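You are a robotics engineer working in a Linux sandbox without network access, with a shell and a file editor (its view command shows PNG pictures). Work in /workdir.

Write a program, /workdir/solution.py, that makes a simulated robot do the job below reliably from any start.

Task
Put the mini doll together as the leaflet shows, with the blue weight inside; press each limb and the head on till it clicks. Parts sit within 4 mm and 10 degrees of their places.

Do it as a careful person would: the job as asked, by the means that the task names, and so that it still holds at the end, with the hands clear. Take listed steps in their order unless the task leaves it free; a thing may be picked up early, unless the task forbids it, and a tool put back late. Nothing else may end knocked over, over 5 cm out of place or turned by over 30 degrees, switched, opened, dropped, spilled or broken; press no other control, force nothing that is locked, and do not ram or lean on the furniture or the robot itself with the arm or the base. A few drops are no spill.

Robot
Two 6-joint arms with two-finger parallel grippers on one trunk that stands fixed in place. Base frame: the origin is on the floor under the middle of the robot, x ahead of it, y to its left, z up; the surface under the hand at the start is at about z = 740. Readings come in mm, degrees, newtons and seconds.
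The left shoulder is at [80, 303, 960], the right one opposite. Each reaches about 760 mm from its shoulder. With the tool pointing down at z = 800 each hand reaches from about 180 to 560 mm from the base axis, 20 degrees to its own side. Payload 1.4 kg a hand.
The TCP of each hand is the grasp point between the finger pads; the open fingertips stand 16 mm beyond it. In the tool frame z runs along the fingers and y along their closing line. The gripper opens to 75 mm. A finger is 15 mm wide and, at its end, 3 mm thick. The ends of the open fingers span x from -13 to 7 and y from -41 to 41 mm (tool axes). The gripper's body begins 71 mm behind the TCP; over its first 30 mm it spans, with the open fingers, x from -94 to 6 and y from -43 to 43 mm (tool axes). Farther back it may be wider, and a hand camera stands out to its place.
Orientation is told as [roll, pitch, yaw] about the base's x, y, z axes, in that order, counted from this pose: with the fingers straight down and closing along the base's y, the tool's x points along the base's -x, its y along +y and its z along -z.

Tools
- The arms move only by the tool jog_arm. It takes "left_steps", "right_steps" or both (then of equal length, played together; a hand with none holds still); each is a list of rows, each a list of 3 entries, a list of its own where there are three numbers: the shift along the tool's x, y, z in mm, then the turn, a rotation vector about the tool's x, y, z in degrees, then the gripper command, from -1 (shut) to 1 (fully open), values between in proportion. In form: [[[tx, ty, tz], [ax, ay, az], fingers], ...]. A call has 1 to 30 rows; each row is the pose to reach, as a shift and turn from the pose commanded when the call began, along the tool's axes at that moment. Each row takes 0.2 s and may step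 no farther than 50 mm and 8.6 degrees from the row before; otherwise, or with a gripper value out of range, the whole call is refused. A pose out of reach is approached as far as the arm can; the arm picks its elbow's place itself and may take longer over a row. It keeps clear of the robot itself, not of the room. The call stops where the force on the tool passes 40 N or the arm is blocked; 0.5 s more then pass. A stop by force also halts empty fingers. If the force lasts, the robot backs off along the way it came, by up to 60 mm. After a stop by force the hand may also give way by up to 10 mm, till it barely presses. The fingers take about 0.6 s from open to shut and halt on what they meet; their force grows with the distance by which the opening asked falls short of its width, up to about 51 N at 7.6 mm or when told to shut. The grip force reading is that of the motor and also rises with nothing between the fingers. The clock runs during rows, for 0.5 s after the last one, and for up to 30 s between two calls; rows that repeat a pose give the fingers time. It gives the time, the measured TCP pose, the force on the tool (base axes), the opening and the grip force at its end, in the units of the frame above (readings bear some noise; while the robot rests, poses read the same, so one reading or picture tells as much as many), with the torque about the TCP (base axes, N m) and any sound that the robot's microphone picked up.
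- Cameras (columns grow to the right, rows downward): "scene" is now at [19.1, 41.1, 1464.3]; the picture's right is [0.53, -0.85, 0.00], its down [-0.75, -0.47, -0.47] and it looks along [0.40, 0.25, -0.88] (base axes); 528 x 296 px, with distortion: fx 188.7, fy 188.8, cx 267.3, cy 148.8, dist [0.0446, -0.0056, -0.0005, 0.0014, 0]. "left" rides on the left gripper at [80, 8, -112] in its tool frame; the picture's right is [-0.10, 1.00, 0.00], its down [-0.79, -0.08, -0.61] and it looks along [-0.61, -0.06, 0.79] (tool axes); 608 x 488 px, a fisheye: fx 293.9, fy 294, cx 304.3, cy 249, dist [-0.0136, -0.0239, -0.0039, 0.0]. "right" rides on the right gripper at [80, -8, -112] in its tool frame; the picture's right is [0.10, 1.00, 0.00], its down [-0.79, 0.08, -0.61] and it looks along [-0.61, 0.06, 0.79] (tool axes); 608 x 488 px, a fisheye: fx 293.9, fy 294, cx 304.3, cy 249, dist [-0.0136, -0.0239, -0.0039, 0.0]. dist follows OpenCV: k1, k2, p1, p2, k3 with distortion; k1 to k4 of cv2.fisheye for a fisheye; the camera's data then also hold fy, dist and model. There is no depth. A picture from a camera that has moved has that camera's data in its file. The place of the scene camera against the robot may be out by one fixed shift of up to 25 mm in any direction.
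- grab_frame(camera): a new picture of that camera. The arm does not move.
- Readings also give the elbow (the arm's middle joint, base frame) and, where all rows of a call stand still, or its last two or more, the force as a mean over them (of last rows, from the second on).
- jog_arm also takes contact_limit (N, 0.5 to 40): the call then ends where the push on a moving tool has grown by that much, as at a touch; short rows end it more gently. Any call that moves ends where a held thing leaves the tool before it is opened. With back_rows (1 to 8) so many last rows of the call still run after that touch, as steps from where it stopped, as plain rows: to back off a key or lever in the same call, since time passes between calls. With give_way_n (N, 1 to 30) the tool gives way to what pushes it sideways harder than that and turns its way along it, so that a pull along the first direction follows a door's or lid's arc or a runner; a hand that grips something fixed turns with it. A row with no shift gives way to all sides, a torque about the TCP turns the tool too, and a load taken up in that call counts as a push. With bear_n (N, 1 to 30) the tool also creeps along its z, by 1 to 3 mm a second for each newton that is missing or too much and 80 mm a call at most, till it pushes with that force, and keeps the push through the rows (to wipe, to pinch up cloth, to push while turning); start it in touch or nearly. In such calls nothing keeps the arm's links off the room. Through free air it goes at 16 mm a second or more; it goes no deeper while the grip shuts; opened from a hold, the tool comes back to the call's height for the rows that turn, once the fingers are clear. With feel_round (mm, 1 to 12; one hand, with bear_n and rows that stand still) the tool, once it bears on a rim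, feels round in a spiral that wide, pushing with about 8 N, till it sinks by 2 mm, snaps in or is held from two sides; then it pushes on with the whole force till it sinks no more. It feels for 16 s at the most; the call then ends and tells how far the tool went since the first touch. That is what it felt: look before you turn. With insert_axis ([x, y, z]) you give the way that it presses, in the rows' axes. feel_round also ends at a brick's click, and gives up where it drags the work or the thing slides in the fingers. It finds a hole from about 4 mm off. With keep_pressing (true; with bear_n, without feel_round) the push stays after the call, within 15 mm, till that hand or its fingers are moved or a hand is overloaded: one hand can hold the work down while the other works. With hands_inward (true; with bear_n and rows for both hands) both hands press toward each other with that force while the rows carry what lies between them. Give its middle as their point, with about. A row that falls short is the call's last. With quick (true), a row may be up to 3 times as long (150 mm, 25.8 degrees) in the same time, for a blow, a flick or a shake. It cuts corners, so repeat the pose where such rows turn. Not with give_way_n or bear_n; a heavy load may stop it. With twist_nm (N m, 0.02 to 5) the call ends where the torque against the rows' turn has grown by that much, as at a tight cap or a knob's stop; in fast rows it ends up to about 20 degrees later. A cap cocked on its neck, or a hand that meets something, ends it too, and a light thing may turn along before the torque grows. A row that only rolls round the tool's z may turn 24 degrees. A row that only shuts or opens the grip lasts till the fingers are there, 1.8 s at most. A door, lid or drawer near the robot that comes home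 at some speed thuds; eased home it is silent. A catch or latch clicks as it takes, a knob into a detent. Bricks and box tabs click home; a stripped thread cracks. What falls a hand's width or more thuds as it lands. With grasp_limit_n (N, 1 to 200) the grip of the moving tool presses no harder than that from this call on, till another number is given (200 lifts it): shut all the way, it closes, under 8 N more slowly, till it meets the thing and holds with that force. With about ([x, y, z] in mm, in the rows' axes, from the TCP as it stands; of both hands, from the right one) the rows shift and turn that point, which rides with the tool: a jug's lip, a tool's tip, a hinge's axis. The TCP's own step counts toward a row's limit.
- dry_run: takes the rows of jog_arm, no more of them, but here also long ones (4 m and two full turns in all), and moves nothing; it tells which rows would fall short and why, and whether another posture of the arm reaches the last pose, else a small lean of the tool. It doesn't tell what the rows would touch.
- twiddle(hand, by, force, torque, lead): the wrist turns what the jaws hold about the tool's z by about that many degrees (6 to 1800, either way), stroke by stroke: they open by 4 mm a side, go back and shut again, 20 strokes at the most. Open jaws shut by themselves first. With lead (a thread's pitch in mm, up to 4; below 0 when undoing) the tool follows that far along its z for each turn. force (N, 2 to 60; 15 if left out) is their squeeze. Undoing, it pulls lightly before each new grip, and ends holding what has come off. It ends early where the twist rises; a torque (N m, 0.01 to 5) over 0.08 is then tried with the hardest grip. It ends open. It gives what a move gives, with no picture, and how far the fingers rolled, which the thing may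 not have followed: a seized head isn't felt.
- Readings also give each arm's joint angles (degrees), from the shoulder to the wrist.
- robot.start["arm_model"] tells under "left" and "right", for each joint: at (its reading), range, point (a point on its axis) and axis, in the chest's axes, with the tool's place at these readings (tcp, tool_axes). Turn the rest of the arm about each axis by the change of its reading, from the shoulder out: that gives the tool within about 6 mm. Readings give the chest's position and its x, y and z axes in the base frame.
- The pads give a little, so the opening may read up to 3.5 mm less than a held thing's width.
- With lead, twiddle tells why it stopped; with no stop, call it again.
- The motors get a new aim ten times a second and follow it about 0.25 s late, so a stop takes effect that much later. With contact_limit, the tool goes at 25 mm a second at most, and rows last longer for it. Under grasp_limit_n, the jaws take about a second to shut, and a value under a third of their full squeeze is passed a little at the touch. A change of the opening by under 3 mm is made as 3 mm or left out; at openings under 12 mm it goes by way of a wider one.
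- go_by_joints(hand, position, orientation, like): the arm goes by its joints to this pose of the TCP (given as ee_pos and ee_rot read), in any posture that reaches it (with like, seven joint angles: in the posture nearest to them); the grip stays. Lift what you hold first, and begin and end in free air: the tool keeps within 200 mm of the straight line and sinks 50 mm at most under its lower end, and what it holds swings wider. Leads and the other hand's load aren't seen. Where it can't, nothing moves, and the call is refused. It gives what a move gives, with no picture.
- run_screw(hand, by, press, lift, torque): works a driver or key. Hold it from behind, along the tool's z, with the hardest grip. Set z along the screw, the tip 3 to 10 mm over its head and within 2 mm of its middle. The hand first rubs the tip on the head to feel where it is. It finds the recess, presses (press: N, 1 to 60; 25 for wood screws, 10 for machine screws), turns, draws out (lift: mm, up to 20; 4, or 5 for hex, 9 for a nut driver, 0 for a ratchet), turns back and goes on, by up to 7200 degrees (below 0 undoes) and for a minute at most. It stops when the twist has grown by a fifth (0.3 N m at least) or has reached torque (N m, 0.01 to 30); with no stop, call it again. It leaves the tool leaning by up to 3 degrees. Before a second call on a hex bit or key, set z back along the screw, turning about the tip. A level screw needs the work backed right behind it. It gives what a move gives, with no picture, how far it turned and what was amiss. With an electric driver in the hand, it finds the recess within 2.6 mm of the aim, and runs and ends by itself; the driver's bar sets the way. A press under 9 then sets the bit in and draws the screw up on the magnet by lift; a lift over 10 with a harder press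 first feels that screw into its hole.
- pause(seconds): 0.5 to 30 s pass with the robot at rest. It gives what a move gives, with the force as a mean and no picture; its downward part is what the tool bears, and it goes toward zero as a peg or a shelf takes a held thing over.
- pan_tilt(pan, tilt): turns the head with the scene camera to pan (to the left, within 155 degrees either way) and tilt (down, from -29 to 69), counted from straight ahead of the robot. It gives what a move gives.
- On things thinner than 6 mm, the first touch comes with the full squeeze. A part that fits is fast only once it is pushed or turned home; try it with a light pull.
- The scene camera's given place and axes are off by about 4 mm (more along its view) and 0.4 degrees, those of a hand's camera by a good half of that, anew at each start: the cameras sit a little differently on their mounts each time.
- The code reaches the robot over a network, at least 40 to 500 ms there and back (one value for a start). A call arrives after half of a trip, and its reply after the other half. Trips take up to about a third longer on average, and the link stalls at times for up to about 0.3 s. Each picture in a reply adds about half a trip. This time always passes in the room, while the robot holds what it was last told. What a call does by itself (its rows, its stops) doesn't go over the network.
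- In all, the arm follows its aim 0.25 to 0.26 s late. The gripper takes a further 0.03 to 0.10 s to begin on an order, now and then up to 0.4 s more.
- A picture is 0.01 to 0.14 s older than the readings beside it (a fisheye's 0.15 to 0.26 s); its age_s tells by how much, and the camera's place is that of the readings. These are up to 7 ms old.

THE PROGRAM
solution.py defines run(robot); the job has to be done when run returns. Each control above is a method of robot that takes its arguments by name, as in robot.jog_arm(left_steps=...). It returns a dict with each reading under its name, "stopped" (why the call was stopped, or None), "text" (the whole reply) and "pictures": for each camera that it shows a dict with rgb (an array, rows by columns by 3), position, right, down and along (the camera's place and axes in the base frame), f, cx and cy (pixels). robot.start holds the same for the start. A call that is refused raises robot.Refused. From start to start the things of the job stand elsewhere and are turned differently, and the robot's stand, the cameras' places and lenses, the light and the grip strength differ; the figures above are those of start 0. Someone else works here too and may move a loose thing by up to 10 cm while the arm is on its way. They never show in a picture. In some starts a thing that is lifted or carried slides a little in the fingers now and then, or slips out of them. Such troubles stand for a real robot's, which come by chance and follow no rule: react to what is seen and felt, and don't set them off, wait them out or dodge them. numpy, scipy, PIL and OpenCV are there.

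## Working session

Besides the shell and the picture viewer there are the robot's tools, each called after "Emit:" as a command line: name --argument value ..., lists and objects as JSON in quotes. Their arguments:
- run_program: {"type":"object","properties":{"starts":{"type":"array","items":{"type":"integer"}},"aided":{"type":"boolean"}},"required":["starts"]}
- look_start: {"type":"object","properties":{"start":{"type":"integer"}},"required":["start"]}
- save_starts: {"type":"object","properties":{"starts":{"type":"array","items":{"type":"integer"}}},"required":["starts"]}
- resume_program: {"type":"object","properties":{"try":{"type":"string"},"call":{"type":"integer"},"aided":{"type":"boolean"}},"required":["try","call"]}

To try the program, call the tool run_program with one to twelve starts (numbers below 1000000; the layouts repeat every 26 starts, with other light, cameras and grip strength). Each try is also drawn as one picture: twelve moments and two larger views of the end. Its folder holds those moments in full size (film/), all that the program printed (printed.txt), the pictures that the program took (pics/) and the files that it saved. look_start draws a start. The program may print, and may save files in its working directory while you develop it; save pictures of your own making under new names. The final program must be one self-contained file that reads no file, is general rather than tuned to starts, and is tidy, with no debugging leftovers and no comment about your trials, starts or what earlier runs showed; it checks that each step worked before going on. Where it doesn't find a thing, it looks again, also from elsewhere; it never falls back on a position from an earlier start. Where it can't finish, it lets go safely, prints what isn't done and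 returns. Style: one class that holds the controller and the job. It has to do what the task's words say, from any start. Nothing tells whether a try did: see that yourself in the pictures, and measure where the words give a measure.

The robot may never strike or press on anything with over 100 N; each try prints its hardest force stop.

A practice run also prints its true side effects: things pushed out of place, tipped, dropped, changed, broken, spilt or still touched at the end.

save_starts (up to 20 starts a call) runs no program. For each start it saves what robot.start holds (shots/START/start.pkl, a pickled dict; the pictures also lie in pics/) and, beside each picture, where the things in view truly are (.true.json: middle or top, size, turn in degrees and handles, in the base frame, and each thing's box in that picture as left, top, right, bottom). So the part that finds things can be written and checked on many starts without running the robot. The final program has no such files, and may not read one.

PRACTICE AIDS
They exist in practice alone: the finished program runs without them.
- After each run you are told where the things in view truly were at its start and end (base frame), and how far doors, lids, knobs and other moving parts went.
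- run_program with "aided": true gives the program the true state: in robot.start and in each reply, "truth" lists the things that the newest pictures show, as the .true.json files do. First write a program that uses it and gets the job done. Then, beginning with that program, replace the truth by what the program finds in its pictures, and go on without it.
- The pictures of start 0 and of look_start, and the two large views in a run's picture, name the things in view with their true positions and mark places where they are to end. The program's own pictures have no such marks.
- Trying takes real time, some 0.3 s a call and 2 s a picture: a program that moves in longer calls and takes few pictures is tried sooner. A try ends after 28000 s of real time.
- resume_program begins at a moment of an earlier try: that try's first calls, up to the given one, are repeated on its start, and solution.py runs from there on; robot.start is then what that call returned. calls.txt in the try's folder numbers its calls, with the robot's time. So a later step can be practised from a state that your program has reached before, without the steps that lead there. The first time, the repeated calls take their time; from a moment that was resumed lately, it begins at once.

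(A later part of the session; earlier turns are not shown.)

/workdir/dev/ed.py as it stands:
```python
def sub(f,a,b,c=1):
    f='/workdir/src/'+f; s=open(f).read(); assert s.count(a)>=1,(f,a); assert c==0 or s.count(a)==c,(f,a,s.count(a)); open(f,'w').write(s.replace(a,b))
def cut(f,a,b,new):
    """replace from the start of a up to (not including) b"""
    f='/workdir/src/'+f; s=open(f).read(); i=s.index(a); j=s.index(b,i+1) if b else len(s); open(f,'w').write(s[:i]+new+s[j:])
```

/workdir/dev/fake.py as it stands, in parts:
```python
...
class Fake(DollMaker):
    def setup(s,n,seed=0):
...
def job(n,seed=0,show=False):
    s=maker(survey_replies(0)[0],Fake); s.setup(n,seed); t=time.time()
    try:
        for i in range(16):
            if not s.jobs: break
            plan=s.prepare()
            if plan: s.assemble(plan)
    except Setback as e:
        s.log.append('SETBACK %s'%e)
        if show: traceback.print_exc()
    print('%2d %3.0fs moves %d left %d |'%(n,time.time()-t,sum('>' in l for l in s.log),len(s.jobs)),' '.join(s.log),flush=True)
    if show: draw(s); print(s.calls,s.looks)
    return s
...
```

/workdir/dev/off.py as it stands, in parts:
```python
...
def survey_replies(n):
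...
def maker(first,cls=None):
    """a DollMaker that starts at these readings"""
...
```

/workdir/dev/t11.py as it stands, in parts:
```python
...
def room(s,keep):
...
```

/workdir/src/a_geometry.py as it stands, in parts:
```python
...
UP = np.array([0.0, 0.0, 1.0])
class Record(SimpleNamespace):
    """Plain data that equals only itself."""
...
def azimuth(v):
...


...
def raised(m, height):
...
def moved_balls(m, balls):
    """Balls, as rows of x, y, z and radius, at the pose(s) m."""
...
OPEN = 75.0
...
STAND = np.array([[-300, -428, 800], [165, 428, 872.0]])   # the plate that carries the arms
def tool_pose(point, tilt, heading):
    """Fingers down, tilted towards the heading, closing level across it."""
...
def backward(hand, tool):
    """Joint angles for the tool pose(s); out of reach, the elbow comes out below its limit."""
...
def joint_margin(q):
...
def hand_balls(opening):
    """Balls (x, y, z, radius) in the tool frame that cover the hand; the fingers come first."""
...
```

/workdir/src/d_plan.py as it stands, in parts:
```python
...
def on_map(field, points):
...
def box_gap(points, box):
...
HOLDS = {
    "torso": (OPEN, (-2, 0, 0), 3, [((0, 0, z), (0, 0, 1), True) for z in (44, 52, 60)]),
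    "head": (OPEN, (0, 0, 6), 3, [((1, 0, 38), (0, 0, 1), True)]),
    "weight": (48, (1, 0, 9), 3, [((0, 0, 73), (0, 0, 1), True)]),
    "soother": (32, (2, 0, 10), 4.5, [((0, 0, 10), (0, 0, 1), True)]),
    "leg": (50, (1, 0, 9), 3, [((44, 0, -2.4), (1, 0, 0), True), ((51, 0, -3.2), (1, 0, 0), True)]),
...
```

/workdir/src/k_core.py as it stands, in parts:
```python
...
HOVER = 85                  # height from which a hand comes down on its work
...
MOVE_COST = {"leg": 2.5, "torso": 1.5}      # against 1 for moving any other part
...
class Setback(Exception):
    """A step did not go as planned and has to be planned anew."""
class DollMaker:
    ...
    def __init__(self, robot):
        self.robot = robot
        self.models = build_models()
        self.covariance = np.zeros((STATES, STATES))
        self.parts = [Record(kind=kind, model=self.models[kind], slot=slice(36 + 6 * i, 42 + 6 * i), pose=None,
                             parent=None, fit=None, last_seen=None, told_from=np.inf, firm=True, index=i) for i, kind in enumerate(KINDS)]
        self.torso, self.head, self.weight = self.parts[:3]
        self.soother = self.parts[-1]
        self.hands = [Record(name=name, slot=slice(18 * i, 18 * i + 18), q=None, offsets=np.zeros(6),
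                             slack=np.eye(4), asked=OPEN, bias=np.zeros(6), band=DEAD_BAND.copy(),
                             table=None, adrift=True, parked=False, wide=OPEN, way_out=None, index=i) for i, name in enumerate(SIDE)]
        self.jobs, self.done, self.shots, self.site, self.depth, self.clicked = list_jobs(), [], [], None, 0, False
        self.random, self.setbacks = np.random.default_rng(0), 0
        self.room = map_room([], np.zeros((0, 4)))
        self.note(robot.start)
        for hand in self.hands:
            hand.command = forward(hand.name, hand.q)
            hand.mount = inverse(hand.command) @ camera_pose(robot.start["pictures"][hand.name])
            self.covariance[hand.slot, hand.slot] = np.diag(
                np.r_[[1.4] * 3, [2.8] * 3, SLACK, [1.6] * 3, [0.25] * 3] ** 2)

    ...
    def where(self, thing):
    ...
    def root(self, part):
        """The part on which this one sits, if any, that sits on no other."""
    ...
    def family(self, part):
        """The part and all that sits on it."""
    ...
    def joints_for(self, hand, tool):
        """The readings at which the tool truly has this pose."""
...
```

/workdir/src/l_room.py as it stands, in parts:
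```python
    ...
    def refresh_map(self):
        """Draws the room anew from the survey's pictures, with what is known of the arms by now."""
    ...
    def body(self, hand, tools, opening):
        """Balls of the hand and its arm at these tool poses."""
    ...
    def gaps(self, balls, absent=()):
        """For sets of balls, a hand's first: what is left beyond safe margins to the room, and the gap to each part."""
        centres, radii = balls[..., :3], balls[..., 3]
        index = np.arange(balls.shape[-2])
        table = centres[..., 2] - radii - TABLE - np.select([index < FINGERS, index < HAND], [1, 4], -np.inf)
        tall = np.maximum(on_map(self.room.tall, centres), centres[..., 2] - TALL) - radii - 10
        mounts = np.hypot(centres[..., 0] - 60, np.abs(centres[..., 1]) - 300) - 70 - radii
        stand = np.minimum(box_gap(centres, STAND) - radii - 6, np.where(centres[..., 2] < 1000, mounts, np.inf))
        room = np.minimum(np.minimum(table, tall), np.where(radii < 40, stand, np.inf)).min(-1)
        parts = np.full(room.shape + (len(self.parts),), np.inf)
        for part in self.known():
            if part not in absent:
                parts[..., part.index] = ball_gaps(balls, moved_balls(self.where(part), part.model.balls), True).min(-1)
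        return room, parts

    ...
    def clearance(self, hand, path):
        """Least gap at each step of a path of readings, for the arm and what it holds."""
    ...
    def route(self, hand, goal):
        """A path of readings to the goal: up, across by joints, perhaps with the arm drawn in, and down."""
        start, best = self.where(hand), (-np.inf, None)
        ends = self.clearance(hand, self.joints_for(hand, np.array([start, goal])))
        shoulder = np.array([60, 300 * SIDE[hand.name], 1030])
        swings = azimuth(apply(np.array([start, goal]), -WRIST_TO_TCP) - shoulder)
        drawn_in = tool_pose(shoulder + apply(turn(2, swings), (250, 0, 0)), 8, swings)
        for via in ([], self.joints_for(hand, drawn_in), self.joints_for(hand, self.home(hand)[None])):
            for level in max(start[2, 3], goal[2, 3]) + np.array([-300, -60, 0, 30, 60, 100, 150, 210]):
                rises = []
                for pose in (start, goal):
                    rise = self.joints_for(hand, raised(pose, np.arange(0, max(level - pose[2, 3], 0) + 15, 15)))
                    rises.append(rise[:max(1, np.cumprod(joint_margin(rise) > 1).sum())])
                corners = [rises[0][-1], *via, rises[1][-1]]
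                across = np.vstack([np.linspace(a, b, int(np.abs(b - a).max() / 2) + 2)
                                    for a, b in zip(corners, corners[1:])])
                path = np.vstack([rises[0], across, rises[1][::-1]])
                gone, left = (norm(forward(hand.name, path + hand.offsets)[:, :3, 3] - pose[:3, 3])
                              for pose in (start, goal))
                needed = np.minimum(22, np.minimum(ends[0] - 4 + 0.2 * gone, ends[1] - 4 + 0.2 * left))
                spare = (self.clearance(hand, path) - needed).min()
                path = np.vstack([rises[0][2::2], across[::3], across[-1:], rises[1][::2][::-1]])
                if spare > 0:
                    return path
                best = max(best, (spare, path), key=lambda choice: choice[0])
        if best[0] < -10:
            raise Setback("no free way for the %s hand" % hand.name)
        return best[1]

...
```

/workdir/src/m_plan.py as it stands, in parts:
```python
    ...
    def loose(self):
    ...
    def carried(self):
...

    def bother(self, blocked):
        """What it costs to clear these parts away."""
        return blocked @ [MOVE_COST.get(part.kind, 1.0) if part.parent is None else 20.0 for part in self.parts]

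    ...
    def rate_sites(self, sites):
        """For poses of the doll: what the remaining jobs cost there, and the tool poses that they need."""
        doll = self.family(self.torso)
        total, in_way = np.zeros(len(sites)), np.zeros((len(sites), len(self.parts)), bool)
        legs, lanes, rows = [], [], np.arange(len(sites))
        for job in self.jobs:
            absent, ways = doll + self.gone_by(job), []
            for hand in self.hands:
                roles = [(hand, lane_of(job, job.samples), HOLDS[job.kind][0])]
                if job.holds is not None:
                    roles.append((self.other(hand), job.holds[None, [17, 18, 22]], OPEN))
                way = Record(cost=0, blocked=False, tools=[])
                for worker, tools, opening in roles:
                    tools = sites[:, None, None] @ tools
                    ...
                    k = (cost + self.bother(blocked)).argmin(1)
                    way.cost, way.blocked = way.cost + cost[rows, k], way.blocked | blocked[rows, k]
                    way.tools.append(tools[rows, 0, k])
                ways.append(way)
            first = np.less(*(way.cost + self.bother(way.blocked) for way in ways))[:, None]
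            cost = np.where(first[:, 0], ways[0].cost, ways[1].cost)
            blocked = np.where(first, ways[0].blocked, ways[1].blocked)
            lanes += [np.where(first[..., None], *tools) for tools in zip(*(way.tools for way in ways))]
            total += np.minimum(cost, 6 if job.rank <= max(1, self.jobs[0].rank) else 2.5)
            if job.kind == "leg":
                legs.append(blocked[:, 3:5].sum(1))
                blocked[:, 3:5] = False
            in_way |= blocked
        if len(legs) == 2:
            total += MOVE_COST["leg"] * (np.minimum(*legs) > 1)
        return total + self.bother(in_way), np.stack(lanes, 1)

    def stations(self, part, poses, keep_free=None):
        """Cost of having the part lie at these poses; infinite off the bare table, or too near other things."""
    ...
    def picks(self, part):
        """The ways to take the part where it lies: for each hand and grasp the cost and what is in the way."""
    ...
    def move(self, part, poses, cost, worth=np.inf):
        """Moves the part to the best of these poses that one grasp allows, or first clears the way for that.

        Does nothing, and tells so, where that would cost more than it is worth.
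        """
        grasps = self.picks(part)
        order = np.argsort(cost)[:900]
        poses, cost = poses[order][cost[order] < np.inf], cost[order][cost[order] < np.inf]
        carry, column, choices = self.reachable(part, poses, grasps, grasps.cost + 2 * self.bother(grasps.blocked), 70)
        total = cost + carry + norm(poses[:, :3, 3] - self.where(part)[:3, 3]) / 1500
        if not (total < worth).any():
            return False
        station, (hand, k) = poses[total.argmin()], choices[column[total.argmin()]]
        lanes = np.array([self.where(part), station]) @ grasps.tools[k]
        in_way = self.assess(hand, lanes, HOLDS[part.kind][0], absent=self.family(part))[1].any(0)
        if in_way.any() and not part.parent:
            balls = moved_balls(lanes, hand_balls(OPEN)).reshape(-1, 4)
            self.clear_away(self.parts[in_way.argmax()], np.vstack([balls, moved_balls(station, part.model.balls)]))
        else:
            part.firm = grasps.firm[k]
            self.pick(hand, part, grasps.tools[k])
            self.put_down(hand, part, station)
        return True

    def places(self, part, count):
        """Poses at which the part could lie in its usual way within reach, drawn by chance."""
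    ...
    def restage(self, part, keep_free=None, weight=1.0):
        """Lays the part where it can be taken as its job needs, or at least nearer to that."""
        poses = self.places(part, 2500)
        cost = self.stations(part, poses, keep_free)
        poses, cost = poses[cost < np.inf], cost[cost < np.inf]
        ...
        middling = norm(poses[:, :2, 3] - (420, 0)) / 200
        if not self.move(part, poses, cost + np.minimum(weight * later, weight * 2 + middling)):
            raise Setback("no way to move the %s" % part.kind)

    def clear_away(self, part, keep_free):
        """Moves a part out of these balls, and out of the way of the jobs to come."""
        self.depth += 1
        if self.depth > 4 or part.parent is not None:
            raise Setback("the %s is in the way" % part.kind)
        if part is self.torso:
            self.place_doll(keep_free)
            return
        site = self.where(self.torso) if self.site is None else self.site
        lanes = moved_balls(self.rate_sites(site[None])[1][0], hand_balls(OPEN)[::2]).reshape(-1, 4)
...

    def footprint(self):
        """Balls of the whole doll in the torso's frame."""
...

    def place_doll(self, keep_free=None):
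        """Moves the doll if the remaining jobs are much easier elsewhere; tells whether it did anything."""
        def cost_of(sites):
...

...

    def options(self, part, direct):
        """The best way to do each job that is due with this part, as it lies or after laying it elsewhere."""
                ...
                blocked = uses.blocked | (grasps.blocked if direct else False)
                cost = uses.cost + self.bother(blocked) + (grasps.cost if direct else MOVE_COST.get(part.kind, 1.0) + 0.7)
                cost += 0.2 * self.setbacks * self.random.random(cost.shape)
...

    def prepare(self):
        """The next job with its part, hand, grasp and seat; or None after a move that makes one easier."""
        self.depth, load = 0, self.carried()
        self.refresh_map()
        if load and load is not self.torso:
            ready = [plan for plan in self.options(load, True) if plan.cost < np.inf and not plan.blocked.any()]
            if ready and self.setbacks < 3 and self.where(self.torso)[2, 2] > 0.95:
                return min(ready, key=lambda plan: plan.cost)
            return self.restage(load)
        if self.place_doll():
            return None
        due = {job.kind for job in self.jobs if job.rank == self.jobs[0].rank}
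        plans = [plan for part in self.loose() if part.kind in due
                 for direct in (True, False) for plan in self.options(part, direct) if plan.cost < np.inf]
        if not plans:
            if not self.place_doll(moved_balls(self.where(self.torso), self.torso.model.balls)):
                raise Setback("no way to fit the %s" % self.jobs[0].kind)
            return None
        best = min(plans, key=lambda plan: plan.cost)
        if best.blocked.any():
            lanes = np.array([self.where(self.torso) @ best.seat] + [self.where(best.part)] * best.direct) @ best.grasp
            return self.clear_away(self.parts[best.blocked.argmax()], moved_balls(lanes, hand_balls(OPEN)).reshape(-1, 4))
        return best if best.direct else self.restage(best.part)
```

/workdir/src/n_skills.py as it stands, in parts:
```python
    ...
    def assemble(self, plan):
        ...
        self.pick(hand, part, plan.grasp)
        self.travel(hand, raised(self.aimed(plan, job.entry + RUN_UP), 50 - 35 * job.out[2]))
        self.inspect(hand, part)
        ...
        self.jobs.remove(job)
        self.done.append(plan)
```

```bash
cd /workdir/dev; python3 - <<'EOF'
from ed import *
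sub('l_room.py',"stand = np.minimum(box_gap(centres, STAND) - radii - 6,","stand = np.minimum(box_gap(np.maximum(centres, STAND[0] * UP - 1000 * (1 - UP)), STAND) - radii - 6,\n                          ")
sub('l_room.py','''                spare = (self.clearance(hand, path) - needed).min()
''','''                gaps = self.clearance(hand, path)
                spare = (gaps - needed).min() - 100 * (gaps.min() < min(ends.min(), 4) - 4)
''')
sub('l_room.py','if best[0] < -10:','if best[0] < -100:')
sub('n_skills.py','50 - 35 * job.out[2]','50 - 50 * job.out[2]')
sub('m_plan.py','''[MOVE_COST.get(part.kind, 1.0) if part.parent is None else 20.0 for part in self.parts]''','''[self.move_cost(self.root(part)) for part in self.parts]''')
sub('m_plan.py','''    def bother(self''','''    def move_cost(self, part):
        """Moving a part costs the more, the more often that was tried for the job at hand."""
        return MOVE_COST.get(part.kind, 1.0) + 0.3 * len(self.family(part)[2:]) + 1.2 * part.moves

    def bother(self''')
sub('k_core.py','firm=True, index=i','firm=True, moves=0, index=i')
sub('m_plan.py','''            part.firm = grasps.firm[k]
''','''            part.firm, part.moves = grasps.firm[k], part.moves + 1
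''')
sub('m_plan.py','''            total += np.minimum(cost, 6 if job.rank <= max(1, self.jobs[0].rank) else 2.5)
''','''            total += np.minimum(cost, 2.5)
            if job.rank == max(1, self.jobs[0].rank):
                due = np.minimum(due, cost)
''')
sub('m_plan.py','''        legs, lanes, rows = [], [], np.arange(len(sites))
''','''        legs, lanes, rows, due = [], [], np.arange(len(sites)), 5
''')
sub('m_plan.py','return total + self.bother(in_way), np.stack','return total + due + self.bother(in_way), np.stack')
sub('m_plan.py','''        if self.depth > 4 or part.parent is not None:
''','''        part = self.root(part)
        if self.depth > 4:
''')
sub('m_plan.py','''            self.place_doll(keep_free)
            return
''','''            return self.place_doll(np.inf, keep_free)
''')
cut('m_plan.py','    def place_doll(','    def options','''    def rate_doll(self, sites):
        feet = moved_balls(sites, self.footprint())
        edge = (on_map(self.room.edge, feet) - feet[..., 3]).min(1)
        crowd = self.gaps(feet, self.family(self.torso) + [self.weight])[1] < 6
        return self.rate_sites(sites)[0] + np.clip((15 - edge) / 10, 0, 5) + 0.5 * crowd.sum(1)

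    def place_doll(self, worth, keep_free=None):
        """Moves the doll to where the remaining jobs cost least, if that is less than it is worth."""
        sites = self.places(self.torso, 7000)
        sites = sites[joint_margin(backward("left", tool_pose(sites[:, :3, 3] + 100 * UP, 50, -20))) > 0]
        sites = sites[joint_margin(backward("right", tool_pose(sites[:, :3, 3] + 100 * UP, 50, 20))) > 0]
        cost = self.stations(self.torso, sites, keep_free)
        sites, cost = sites[cost < np.inf][:1500], cost[cost < np.inf][:1500]
        cost += self.rate_doll(sites)
        self.site = sites[cost.argmin()]
        by_stages = cost.min() + self.move_cost(self.torso) + 0.1 * cost + 0.5
        moved = self.move(self.torso, sites, np.minimum(cost, by_stages), worth)
        self.site = None
        if not moved and worth == np.inf:
            raise Setback("no way to move the doll")
        return moved

''')
sub('m_plan.py','''        if not self.move(part, poses, cost + np.minimum(weight * later, weight * 2 + middling)):
            raise Setback("no way to move the %s" % part.kind)
''','''        if not self.move(part, poses, cost + np.minimum(weight * later, weight * 2 + middling + part.moves)):
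            raise Setback("no way to move the %s" % part.kind)
''')
sub('m_plan.py','else MOVE_COST.get(part.kind, 1.0) + 0.7)','else self.move_cost(part) + 0.7)')
cut('m_plan.py','    def prepare(self):',None,'''    def prepare(self):
        """The next job with its part, hand, grasp and seat; or None after a move that makes one easier."""
        self.depth, load, site = 0, self.carried(), self.where(self.torso)
        self.refresh_map()
        upright = site[2, 2] > 0.95 and load is not self.torso
        due = {job.kind for job in self.jobs if job.rank == self.jobs[0].rank}
        plans = [plan for part in self.loose() if part.kind in due and upright and load in (None, part)
                 for direct in (True, False) for plan in self.options(part, direct)]
        best = min(plans, key=lambda plan: plan.cost, default=Record(cost=np.inf))
        ready = best.cost < np.inf and best.direct and not best.blocked.any()
        if load not in (None, self.torso) and not (ready and self.setbacks < 3):
            self.restage(load)
        elif best.cost == np.inf:
            self.place_doll(np.inf)
        elif not load and (best.cost > 3 or not self.done) and self.place_doll(
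                self.rate_doll(site[None])[0] + max(best.cost - 4, 0) - self.move_cost(self.torso)):
            pass
        elif best.blocked.any():
            lanes = np.array([site @ best.seat] + [self.where(best.part)] * best.direct) @ best.grasp
            self.clear_away(self.parts[best.blocked.argmax()], moved_balls(lanes, hand_balls(OPEN)).reshape(-1, 4))
        elif not best.direct:
            self.restage(best.part)
        else:
            return best
        return None
''')
sub('n_skills.py','''        self.done.append(plan)
''','''        self.done.append(plan)
        for other in self.parts:
            other.moves = 0
''')
EOF
export OMP_NUM_THREADS=1 OPENBLAS_NUM_THREADS=1; sed -i 's/+str((ball_gaps.*argmin())))$/)/; s/range(16)/range(24)/' fake.py; time python3 fake.py 2>&1 | sed 's/np.int64//g' | cut -c1-380
```

```text
 0   9s moves 2 left 0 | R:torso(24)>525,-136,-171 L:weight(48)*47 R:leg(48)*48 L:leg(48)*48 L:rarm(48)*44 L:larm(32)>431,-6,-125 R:larm(48)*44 R:head(40) CLOSE-2[r 18/21 room144 weight41 arms466]*40 L:soother(-24)*66
 1  13s moves 4 left 0 | L:torso(16)>447,133,179 L:weight(16)*15 R:leg(48)*48 R:leg(32)>593,-60,-166 L:leg(48)*48 L:rarm(48)*44 R:larm(24)>501,45,-100 R:larm(48)*44 R:head(40) CLOSE-1[r 5/8 room145 weight42 arms196]*40 L:soother(32)>538,25,-87 L:soother(-24)*66
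 2   9s moves 4 left 0 | L:torso(24)>509,155,177 L:weight(40)*40 L:leg(48)*48 R:leg(48)*48 R:larm(24)>636,-140,-111 R:larm(48)*44 L:torso(32)>539,-25,-168 L:rarm(32)>627,104,114 L:rarm(48)*44 R:head(32) CLOSE-2[r 19/23 room138 weight32 arms390]*32 L:soother(-24)*66
 4  10s moves 4 left 0 | L:torso(24)>444,78,-178 L:weight(40)*39 R:leg(48)*48 L:leg(48)*47 L:rarm(24)>533,309,175 L:rarm(48)*44 L:head(24)>547,155,-109 L:larm(40)>524,10,-76 R:larm(48)*44 L:head(16) CLOSE-1[l 13/15 room145 weight43 arms378]*15 L:soother(-32)*57
 3  17s moves 4 left 0 | L:torso(24)>471,126,-175 L:weight(16)*16 L:leg(8)>324,129,88 L:leg(48)*48 L:leg(24)>269,-124,-76 R:leg(48)*47 R:larm(48)*44 L:rarm(24)>396,-29,-149 L:rarm(48)*44 R:head(40) CLOSE-1[r 35/38 room34 weight42 arms226]*40 R:soother(-24)*66
 5   8s moves 3 left 0 | L:torso(24)>484,52,161 L:weight(16)*15 R:leg(48)*48 L:leg(40)*39 CLOSE-4[r 8/12 room107 weight36 arms6] L:rarm(48)*44 R:larm(48)>604,-31,-115 R:larm(48)*44 R:head(48)>303,94,62 L:head(16) CLOSE-1[l 16/19 room123 weight43 arms373]*16 R:soother(-32)*57
 6  13s moves 3 left 0 | R:torso(24)>454,-12,165 L:weight(16)*15 R:leg(48)*47 L:leg(24)>342,43,97 L:leg(48)*47 L:rarm(48)*44 R:head(24)>442,-137,-119 R:larm(48)*44 R:head(16) CLOSE-1[r 18/21 room110 weight42 arms322]*15 L:soother(-24)*65
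 7   8s moves 2 left 4 | L:torso(24)>526,79,-172 L:weight(64)>591,137,-6 L:weight(24)*24 L:leg(48)*48 R:leg(48)*48 SETBACK no way to move the left arm
 8   8s moves 3 left 0 | L:torso(24)>476,163,171 L:weight(16)*16 R:leg(48)*47 L:leg(48)*47 L:rarm(48)*44 L:larm(40)>658,10,-157 R:larm(48)*44 R:head(32)>481,-29,-115 L:head(16) CLOSE-2[l 16/19 room144 weight42 arms444]*16 R:soother(-24)*66
 9  11s moves 4 left 0 | R:torso(24)>521,-126,171 R:weight(16)*15 L:leg(48)*47 R:leg(40)*39 CLOSE-3[l 8/10 room101 weight39 arms7] R:torso(48)>528,115,-176 L:rarm(48)*44 R:larm(32)>622,-21,-117 R:larm(48)*44 R:head(48) CLOSE-2[r 10/13 room140 weight34 arms246]*47 L:soother(48)>523,-88,51 R:soother(-24)*66
10   9s moves 2 left 0 | R:torso(32)>460,91,174 L:weight(16)*15 R:leg(48)*48 L:leg(48)*47 R:larm(48)*44 L:rarm(32)>653,333,136 L:rarm(48)*44 L:head(56) CLOSE-1[l 29/30 room130 weight42 arms444]*55 R:soother(-24)*66
11   8s moves 3 left 0 | L:torso(32)>535,55,-176 L:weight(24)*23 L:leg(48)*48 R:leg(48)*47 L:rarm(48)*44 L:torso(24)>508,81,172 R:larm(48)>565,-17,-118 R:larm(48)*44 R:head(40) CLOSE-1[r 8/11 room145 weight42 arms242]*39 L:soother(-24)*66
12  10s moves 2 left 0 | L:torso(24)>469,129,-172 L:weight(16)*15 R:leg(48)*48 L:leg(40) CLOSE3[l 22/23 room3 leg65 arms429] CLOSE2[l 0/8 room2 soother100 arms439]*39 CLOSE-4[r 7/11 room67 weight33 arms6] L:rarm(48)*44 L:larm(32)>491,-62,-67 R:larm(48)*44 L:head(16) CLOSE0[l 25/28 room0 head54 arms409] CLOSE-1[l 25/28 room62 weight43 arms383]*16 L:soother(-24)*65
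13   9s moves 5 left 0 | L:torso(24)>520,-14,-173 L:weight(56)*56 L:leg(48)*47 R:leg(48)*47 R:larm(40)>631,-148,-132 R:larm(48)*44 L:rarm(32)>628,103,134 L:rarm(48)*44 R:head(40)>655,-302,-144 R:head(32) CLOSE-1[r 10/13 room145 weight43 arms342]*31 R:soother(48)>574,-163,38 R:soother(-24)*66
15  11s moves 5 left 0 | L:torso(8)>504,68,176 L:weight(48)*48 L:leg(48)*47 L:leg(32)>531,-29,-174 R:leg(48)*47 L:larm(48)>653,4,-175 R:larm(48)*44 L:rarm(16)>538,266,93 L:rarm(48)*44 R:head(40) CLOSE-1[r 19/21 room145 weight42 arms275]*40 R:soother(40)>599,-149,37 R:soother(-24)*65
14  19s moves 20 left 3 | R:torso(24)>525,-178,-177 L:weight(64)>509,-80,-1 R:weight(16)*16 L:leg(48)*47 R:leg(48)*48 R:larm(48)>625,-59,-104 R:larm(48)*44 L:rarm(32)>623,130,103 L:rarm(24)>620,121,99 L:rarm(24)>567,149,92 L:rarm(24)>565,163,105 R:torso(24)>549,-79,172 R:torso(24)>547,-75,169 R:torso(32)>565,-81,175 R:torso(32)>549,-100,174 R:torso(24)>546,-86,170 R:torso(32)>5
16  12s moves 3 left 0 | L:torso(24)>482,149,171 L:weight(16)*15 L:leg(48)*47 R:leg(48)*47 L:rarm(48)*44 L:larm(48)>556,22,-90 R:larm(48)*44 R:head(24)>407,-100,97 L:head(16) CLOSE-1[l 8/10 room100 weight43 arms465]*16 R:soother(-24)*65
17  11s moves 7 left 1 | L:torso(24)>461,82,166 R:torso(24)>516,-3,168 L:weight(56)*56 R:leg(48)*47 R:torso(24)>510,-140,-177 L:torso(48)>531,160,172 L:leg(48)*47 R:head(24)>474,-141,163 R:larm(40)>653,-124,-137 R:larm(48)*44 L:torso(40)>538,-22,175 L:rarm(48)*44 R:head(32) CLOSE-1[r 11/13 room145 weight42 arms380]*31 SETBACK no way to move the soother
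18   8s moves 3 left 0 | R:torso(32)>460,111,174 L:weight(24)*23 R:leg(48)*48 L:leg(48)*47 L:larm(40)>478,-54,-109 R:larm(48)*44 L:rarm(24)>573,262,120 L:rarm(48)*44 R:head(48) CLOSE-1[r 30/31 room145 weight42 arms258]*48 L:soother(-24)*65
19   8s moves 3 left 0 | L:torso(24)>494,122,177 L:weight(16)*16 L:leg(48)*48 L:leg(24)>462,296,-133 R:leg(48)*47 L:rarm(48)*44 R:larm(32)>597,-45,-139 R:larm(48)*44 R:head(40) CLOSE-1[r 9/12 room127 weight42 arms226]*40 L:soother(-24)*65
21   6s moves 3 left 0 | L:weight(16)*16 L:leg(48)*48 R:leg(48)*47 R:larm(48)>623,-29,-107 R:larm(48)*44 L:rarm(48)>605,138,95 L:rarm(48)*44 R:head(40) CLOSE-1[r 9/11 room145 weight42 arms279]*40 R:soother(48)>514,-71,8 R:soother(-24)*66
20  11s moves 3 left 0 | L:torso(24)>448,138,-171 L:weight(16)*16 R:leg(48)*48 L:torso(24)>439,14,-171 L:leg(48) CLOSE3[l 33/35 room3 leg69 arms324]*48 R:larm(48)*44 L:rarm(48)*44 L:head(24)>531,128,-25 L:head(16) CLOSE-3[l 21/25 room140 weight39 arms310]*15 L:soother(-24)*66
22  11s moves 5 left 0 | R:torso(24)>511,-193,-176 L:weight(56)*55 R:leg(48)*47 L:leg(48)*48 L:rarm(48)*44 R:torso(24)>499,-7,-174 R:larm(32)>629,-85,-110 R:larm(48)*44 L:head(24)>539,170,116 L:head(24) CLOSE-2[l 16/19 room143 weight39 arms346]*24 L:soother(40)>556,98,-33 L:soother(-24)*65
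23  11s moves 3 left 0 | L:torso(24)>477,3,-175 L:weight(-16)*-16 R:leg(48)*48 L:leg(48) CLOSE3[l 21/22 room3 leg63 arms490] CLOSE3[l 0/40 room3 right arm103 arms502]*48 L:larm(40) CLOSE1[l 11/14 room1 left arm127 arms529]>350,279,-77 CLOSE1[l 0/10 room2 right arm50 arms529] R:larm(48)*44 L:rarm(8)>316,450,136 L:rarm(48)*44 L:head(24) CLOSE-1[l 18/20 room145 weight42 arms319]*2
24   7s moves 1 left 0 | L:torso(16)>484,132,177 L:weight(16)*16 R:leg(48)*48 L:leg(48)*47 R:larm(48)*44 L:rarm(48)*44 L:head(16) CLOSE-1[l 9/11 room145 weight42 arms423]*16 L:soother(-24)*65
25  11s moves 7 left 0 | R:torso(24)>490,-207,179 L:weight(56)*56 L:leg(48)*47 R:leg(48)*47 R:larm(24)>599,-64,-94 R:larm(48)*44 L:rarm(24)>631,188,130 L:rarm(32)>625,173,122 L:rarm(32)>650,196,138 L:rarm(32)>650,181,157 R:torso(24)>508,-149,-174 L:rarm(48)*44 R:head(40) CLOSE-1[r 9/11 room145 weight42 arms494]*40 L:soother(-24)*65
real	2m18.990s
user	4m19.744s
sys	0m1.162s
```

```bash
cd /workdir/dev; python3 - <<'EOF'
from ed import *
sub('n_skills.py','50 - 50 * job.out[2]','50 - 35 * job.out[2]')
EOF
cat > t25.py <<'EOF'
from fake import *
class F2(Fake):
    def options(s,part,direct):
        for p in super().options(part,direct):
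            if part.moves or s.n==7 and 'arm' in part.kind or part.kind=='soother': print(len(s.log),part.kind,direct,'%.2f'%p.cost,p.hand.name,[q.kind for q,b in zip(s.parts,p.blocked) if b], s.picks(part).cost.min(1),s.where(part)[:3,3].round())
            yield p
import fake; fake.Fake=F2
for n in sys.argv[1:]: s=job(int(n),0,True)
EOF
python3 t25.py 25 17 7 2>&1 | cut -c1-200 | grep -v '^  '
```

```text
5 left arm True 0.30 right [] [inf 0.1] [600. -64. 752.]
5 left arm False 2.93 right [] [inf 0.1] [600. -64. 752.]
7 right arm True inf left [] [0.04  inf] [631. 188. 752.]
7 right arm False 2.93 left [] [0.04  inf] [631. 188. 752.]
8 right arm True inf left [] [0.04  inf] [625. 173. 752.]
8 right arm False 4.13 left [] [0.04  inf] [625. 173. 752.]
9 right arm True inf left [] [0.04  inf] [650. 196. 752.]
9 right arm False 5.33 left [] [0.04  inf] [650. 196. 752.]
10 right arm True inf left [] [0.04  inf] [650. 182. 752.]
10 right arm False 6.53 left [] [0.04  inf] [650. 182. 752.]
11 right arm True 0.30 left [] [0.04  inf] [650. 182. 752.]
11 right arm False 6.53 left [] [0.04  inf] [650. 182. 752.]
13 soother True 0.47 left [] [0.01 0.12] [421. 260. 740.]
13 soother False 1.70 left [] [0.01 0.12] [421. 260. 740.]
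25  12s moves 7 left 0 | R:torso(24)>490,-207,179 L:weight(56)*56 L:leg(48)*47 R:leg(48)*47 R:larm(24)>599,-64,-94 R:larm(48)*44 L:rarm(24)>631,188,130 L:rarm(32)>625,173,122 L:rarm(32)>650,196,138 L:
Traceback (most recent call last):
off.Setback: no way to move the soother
191 196
9 left arm True 0.30 right [] [ inf 0.11] [ 654. -125.  752.]
9 left arm False 2.93 right [] [ inf 0.11] [ 654. -125.  752.]
13 soother True inf left [] [inf inf] [701.  34. 740.]
13 soother False 1.70 left [] [inf inf] [701.  34. 740.]
17  11s moves 7 left 1 | L:torso(24)>461,82,166 R:torso(24)>516,-3,168 L:weight(56)*56 R:leg(48)*47 R:torso(24)>510,-140,-177 L:torso(48)>531,160,172 L:leg(48)*47 R:head(24)>474,-141,163 R:larm(40)>65
Traceback (most recent call last):
off.Setback: no way to move the left arm
174 181
2 weight True 0.06 left [] [0.   0.21] [591. 137. 740.]
2 weight False 2.96 left [] [0.   0.21] [591. 137. 740.]
5 left arm True inf left [] [inf inf] [706. -36. 752.]
5 left arm False 1.73 right [] [inf inf] [706. -36. 752.]
5 right arm True inf left [] [0.11  inf] [638. 203. 752.]
5 right arm False 1.73 left [] [0.11  inf] [638. 203. 752.]
 7   8s moves 2 left 4 | L:torso(24)>526,79,-172 L:weight(64)>591,137,-6 L:weight(24)*23 L:leg(48)*48 R:leg(48)*48 SETBACK no way to move the left arm
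70 77
```

```bash
cd /workdir/dev; cat > t27.py <<'EOF'
from fake import *
for n in range(26):
    s=maker(survey_replies(0)[0],Fake); s.setup(n,0); out=[]
    for part in s.parts:
        g=s.picks(part)
        if (g.cost<np.inf).sum()<12 or g.cost.min()>.8:
            pose=s.where(part); info=[]
            for h in s.hands:
                t=pose@g.tools; m=joint_margin(s.joints_for(h,t)); m2=joint_margin(s.joints_for(h,raised(t,HOVER))); m3=joint_margin(s.joints_for(h,raised(t,40)))
                room,parts=s.gaps(s.body(h,t,HOLDS[part.kind][0]))
                info.append('%s reach %d +40 %d hover %d room %d best room %.0f'%(h.name,(m>3).sum(),((m>3)&(m3>2)).sum(),((m>3)&(m2>2)).sum(),((m>3)&(m2>2)&(room>0)).sum(),room[m>3].max() if (m>3).any() else -99))
            print(n,part.kind,pose[:3,3].round(),round(azimuth(pose[:3,0])),(g.cost<np.inf).sum(),'%.2f'%g.cost.min(),info,'tall %.0f'%on_map(s.room.tall,pose[None,:3,3])[0])
EOF
python3 t27.py 2>&1 | cut -c1-260
```

```text
0 left arm [584.  75. 752.] -69 11 0.01 ['left reach 10 +40 10 hover 8 room 8 best room 4', 'right reach 3 +40 3 hover 3 room 3 best room 2'] tall 120
1 leg [617. -30. 754.] -118 6 0.08 ['left reach 0 +40 0 hover 0 room 0 best room -99', 'right reach 7 +40 6 hover 6 room 6 best room 2'] tall 188
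2 left arm [ 632. -116.  752.] -84 4 0.11 ['left reach 0 +40 0 hover 0 room 0 best room -99', 'right reach 4 +40 4 hover 4 room 4 best room 2'] tall 145
2 right arm [658. 102. 752.] 87 3 0.11 ['left reach 3 +40 3 hover 3 room 3 best room 2', 'right reach 0 +40 0 hover 0 room 0 best room -99'] tall 67
4 left arm [668. 115. 752.] -110 2 0.15 ['left reach 3 +40 3 hover 2 room 2 best room 2', 'right reach 0 +40 0 hover 0 room 0 best room -99'] tall 77
5 head [693. -66. 740.] -43 7 0.14 ['left reach 0 +40 0 hover 0 room 0 best room -99', 'right reach 8 +40 8 hover 7 room 7 best room 26'] tall 132
5 left arm [662.  71. 752.] -82 1 0.21 ['left reach 0 +40 0 hover 0 room 0 best room -99', 'right reach 1 +40 1 hover 1 room 1 best room 2'] tall 64
6 left arm [589. -17. 752.] -119 11 0.04 ['left reach 3 +40 3 hover 3 room 3 best room 2', 'right reach 10 +40 10 hover 10 room 10 best room 3'] tall 66
6 right arm [594. 193. 752.] 119 9 0.04 ['left reach 16 +40 16 hover 14 room 11 best room 2', 'right reach 0 +40 0 hover 0 room 0 best room -99'] tall 61
7 weight [709.  28. 740.] 0 6 0.30 ['left reach 6 +40 6 hover 4 room 4 best room 49', 'right reach 3 +40 3 hover 2 room 2 best room 28'] tall 103
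7 left arm [706. -36. 752.] -59 0 inf ['left reach 0 +40 0 hover 0 room 0 best room -99', 'right reach 0 +40 0 hover 0 room 0 best room -99'] tall 98
7 right arm [638. 203. 752.] 62 3 0.15 ['left reach 4 +40 3 hover 3 room 3 best room 2', 'right reach 0 +40 0 hover 0 room 0 best room -99'] tall 194
8 left arm [659.  42. 752.] -108 3 0.21 ['left reach 2 +40 2 hover 2 room 2 best room 2', 'right reach 1 +40 1 hover 1 room 1 best room 2'] tall 66
8 right arm [629. 122. 752.] 101 5 0.10 ['left reach 8 +40 8 hover 8 room 8 best room 6', 'right reach 0 +40 0 hover 0 room 0 best room -99'] tall 96
9 leg [ 651. -143.  754.] -146 8 0.00 ['left reach 0 +40 0 hover 0 room 0 best room -99', 'right reach 8 +40 8 hover 8 room 8 best room 2'] tall 64
9 left arm [641. -39. 752.] -74 3 0.11 ['left reach 0 +40 0 hover 0 room 0 best room -99', 'right reach 3 +40 3 hover 3 room 3 best room 2'] tall 74
10 left arm [564.  10. 752.] -106 11 0.04 ['left reach 4 +40 4 hover 3 room 3 best room 2', 'right reach 11 +40 10 hover 10 room 10 best room 3'] tall 171
10 right arm [688. 311. 752.] 125 3 0.11 ['left reach 3 +40 3 hover 3 room 3 best room 2', 'right reach 0 +40 0 hover 0 room 0 best room -99'] tall 33
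11 left arm [636.  72. 752.] -77 1 0.21 ['left reach 1 +40 1 hover 0 room 0 best room 2', 'right reach 2 +40 2 hover 1 room 1 best room 2'] tall 69
12 right arm [568. 166. 752.] 102 10 0.10 ['left reach 30 +40 30 hover 26 room 18 best room 6', 'right reach 0 +40 0 hover 0 room 0 best room -99'] tall 50
13 left arm [ 675. -156.  752.] -76 2 0.15 ['left reach 0 +40 0 hover 0 room 0 best room -99', 'right reach 3 +40 3 hover 2 room 2 best room 2'] tall 100
13 right arm [628. 102. 752.] 60 3 0.11 ['left reach 3 +40 3 hover 3 room 3 best room 2', 'right reach 0 +40 0 hover 0 room 0 best room -99'] tall 186
13 soother [681. -83. 740.] 0 4 0.12 ['left reach 0 +40 0 hover 0 room 0 best room -99', 'right reach 7 +40 6 hover 4 room 4 best room 4'] tall 94
14 weight [735.  97. 740.] -3 4 0.30 ['left reach 8 +40 8 hover 4 room 4 best room 34', 'right reach 0 +40 0 hover 0 room 0 best room -99'] tall 50
14 left arm [716. -32. 752.] -98 1 0.21 ['left reach 0 +40 0 hover 0 room 0 best room -99', 'right reach 1 +40 1 hover 1 room 1 best room 2'] tall 76
14 right arm [627. 115. 752.] 62 3 0.11 ['left reach 4 +40 3 hover 3 room 3 best room 2', 'right reach 0 +40 0 hover 0 room 0 best room -99'] tall 158
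15 leg [621. 178. 754.] -177 10 0.00 ['left reach 10 +40 10 hover 10 room 10 best room 2', 'right reach 0 +40 0 hover 0 room 0 best room -99'] tall 167
15 leg [647. 101. 754.] 176 8 0.00 ['left reach 8 +40 8 hover 8 room 8 best room 2', 'right reach 0 +40 0 hover 0 room 0 best room -99'] tall 163
15 left arm [673.  24. 752.] -106 2 0.21 ['left reach 1 +40 1 hover 1 room 1 best room 2', 'right reach 1 +40 1 hover 1 room 1 best room 2'] tall 154
15 soother [660. -95. 740.] 0 10 0.06 ['left reach 0 +40 0 hover 0 room 0 best room -99', 'right reach 12 +40 11 hover 10 room 10 best room 4'] tall 196
16 left arm [584.  -6. 752.] -75 6 0.11 ['left reach 4 +40 4 hover 2 room 2 best room 2', 'right reach 4 +40 4 hover 4 room 4 best room 2'] tall 72
16 right arm [617. 133. 752.] 108 5 0.10 ['left reach 14 +40 14 hover 11 room 9 best room 6', 'right reach 0 +40 0 hover 0 room 0 best room -99'] tall 48
17 weight [720. 107. 740.] 0 8 0.19 ['left reach 11 +40 9 hover 8 room 8 best room 64', 'right reach 0 +40 0 hover 0 room 0 best room -99'] tall 105
17 left arm [ 705. -127.  752.] -101 2 0.15 ['left reach 0 +40 0 hover 0 room 0 best room -99', 'right reach 2 +40 2 hover 2 room 2 best room 2'] tall 102
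17 soother [701.  34. 740.] 0 0 inf ['left reach 0 +40 0 hover 0 room 0 best room -99', 'right reach 0 +40 0 hover 0 room 0 best room -99'] tall 115
18 left arm [615. 108. 752.] -71 6 0.05 ['left reach 6 +40 6 hover 5 room 5 best room 2', 'right reach 2 +40 1 hover 1 room 1 best room 2'] tall 64
19 left arm [629. -22. 752.] -93 3 0.11 ['left reach 0 +40 0 hover 0 room 0 best room -99', 'right reach 3 +40 3 hover 3 room 3 best room 2'] tall 87
21 leg [ 649. -175.  754.] 177 8 0.00 ['left reach 0 +40 0 hover 0 room 0 best room -99', 'right reach 9 +40 9 hover 8 room 8 best room 2'] tall 116
21 left arm [681. -10. 752.] -99 1 0.23 ['left reach 0 +40 0 hover 0 room 0 best room -99', 'right reach 2 +40 2 hover 1 room 1 best room 2'] tall 121
21 right arm [710. 104. 752.] 77 1 0.21 ['left reach 2 +40 1 hover 1 room 1 best room 2', 'right reach 0 +40 0 hover 0 room 0 best room -99'] tall 123
22 leg [626.  -2. 754.] -174 10 0.02 ['left reach 6 +40 5 hover 4 room 4 best room 2', 'right reach 6 +40 6 hover 6 room 6 best room 2'] tall 150
22 left arm [645. -46. 752.] -81 3 0.12 ['left reach 0 +40 0 hover 0 room 0 best room -99', 'right reach 3 +40 3 hover 3 room 3 best room 2'] tall 140
23 left arm [404. 360. 752.] -34 9 0.05 ['left reach 39 +40 39 hover 37 room 9 best room 4', 'right reach 0 +40 0 hover 0 room 0 best room -99'] tall 62
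25 leg [637. 317. 754.] -178 10 0.00 ['left reach 10 +40 10 hover 10 room 10 best room 2', 'right reach 0 +40 0 hover 0 room 0 best room -99'] tall 118
25 left arm [588. -39. 752.] -124 11 0.04 ['left reach 3 +40 3 hover 3 room 3 best room 2', 'right reach 13 +40 12 hover 10 room 10 best room 3'] tall 157
25 right arm [653. 180. 752.] 125 6 0.10 ['left reach 10 +40 9 hover 8 room 8 best room 3', 'right reach 0 +40 0 hover 0 room 0 best room -99'] tall 102
```

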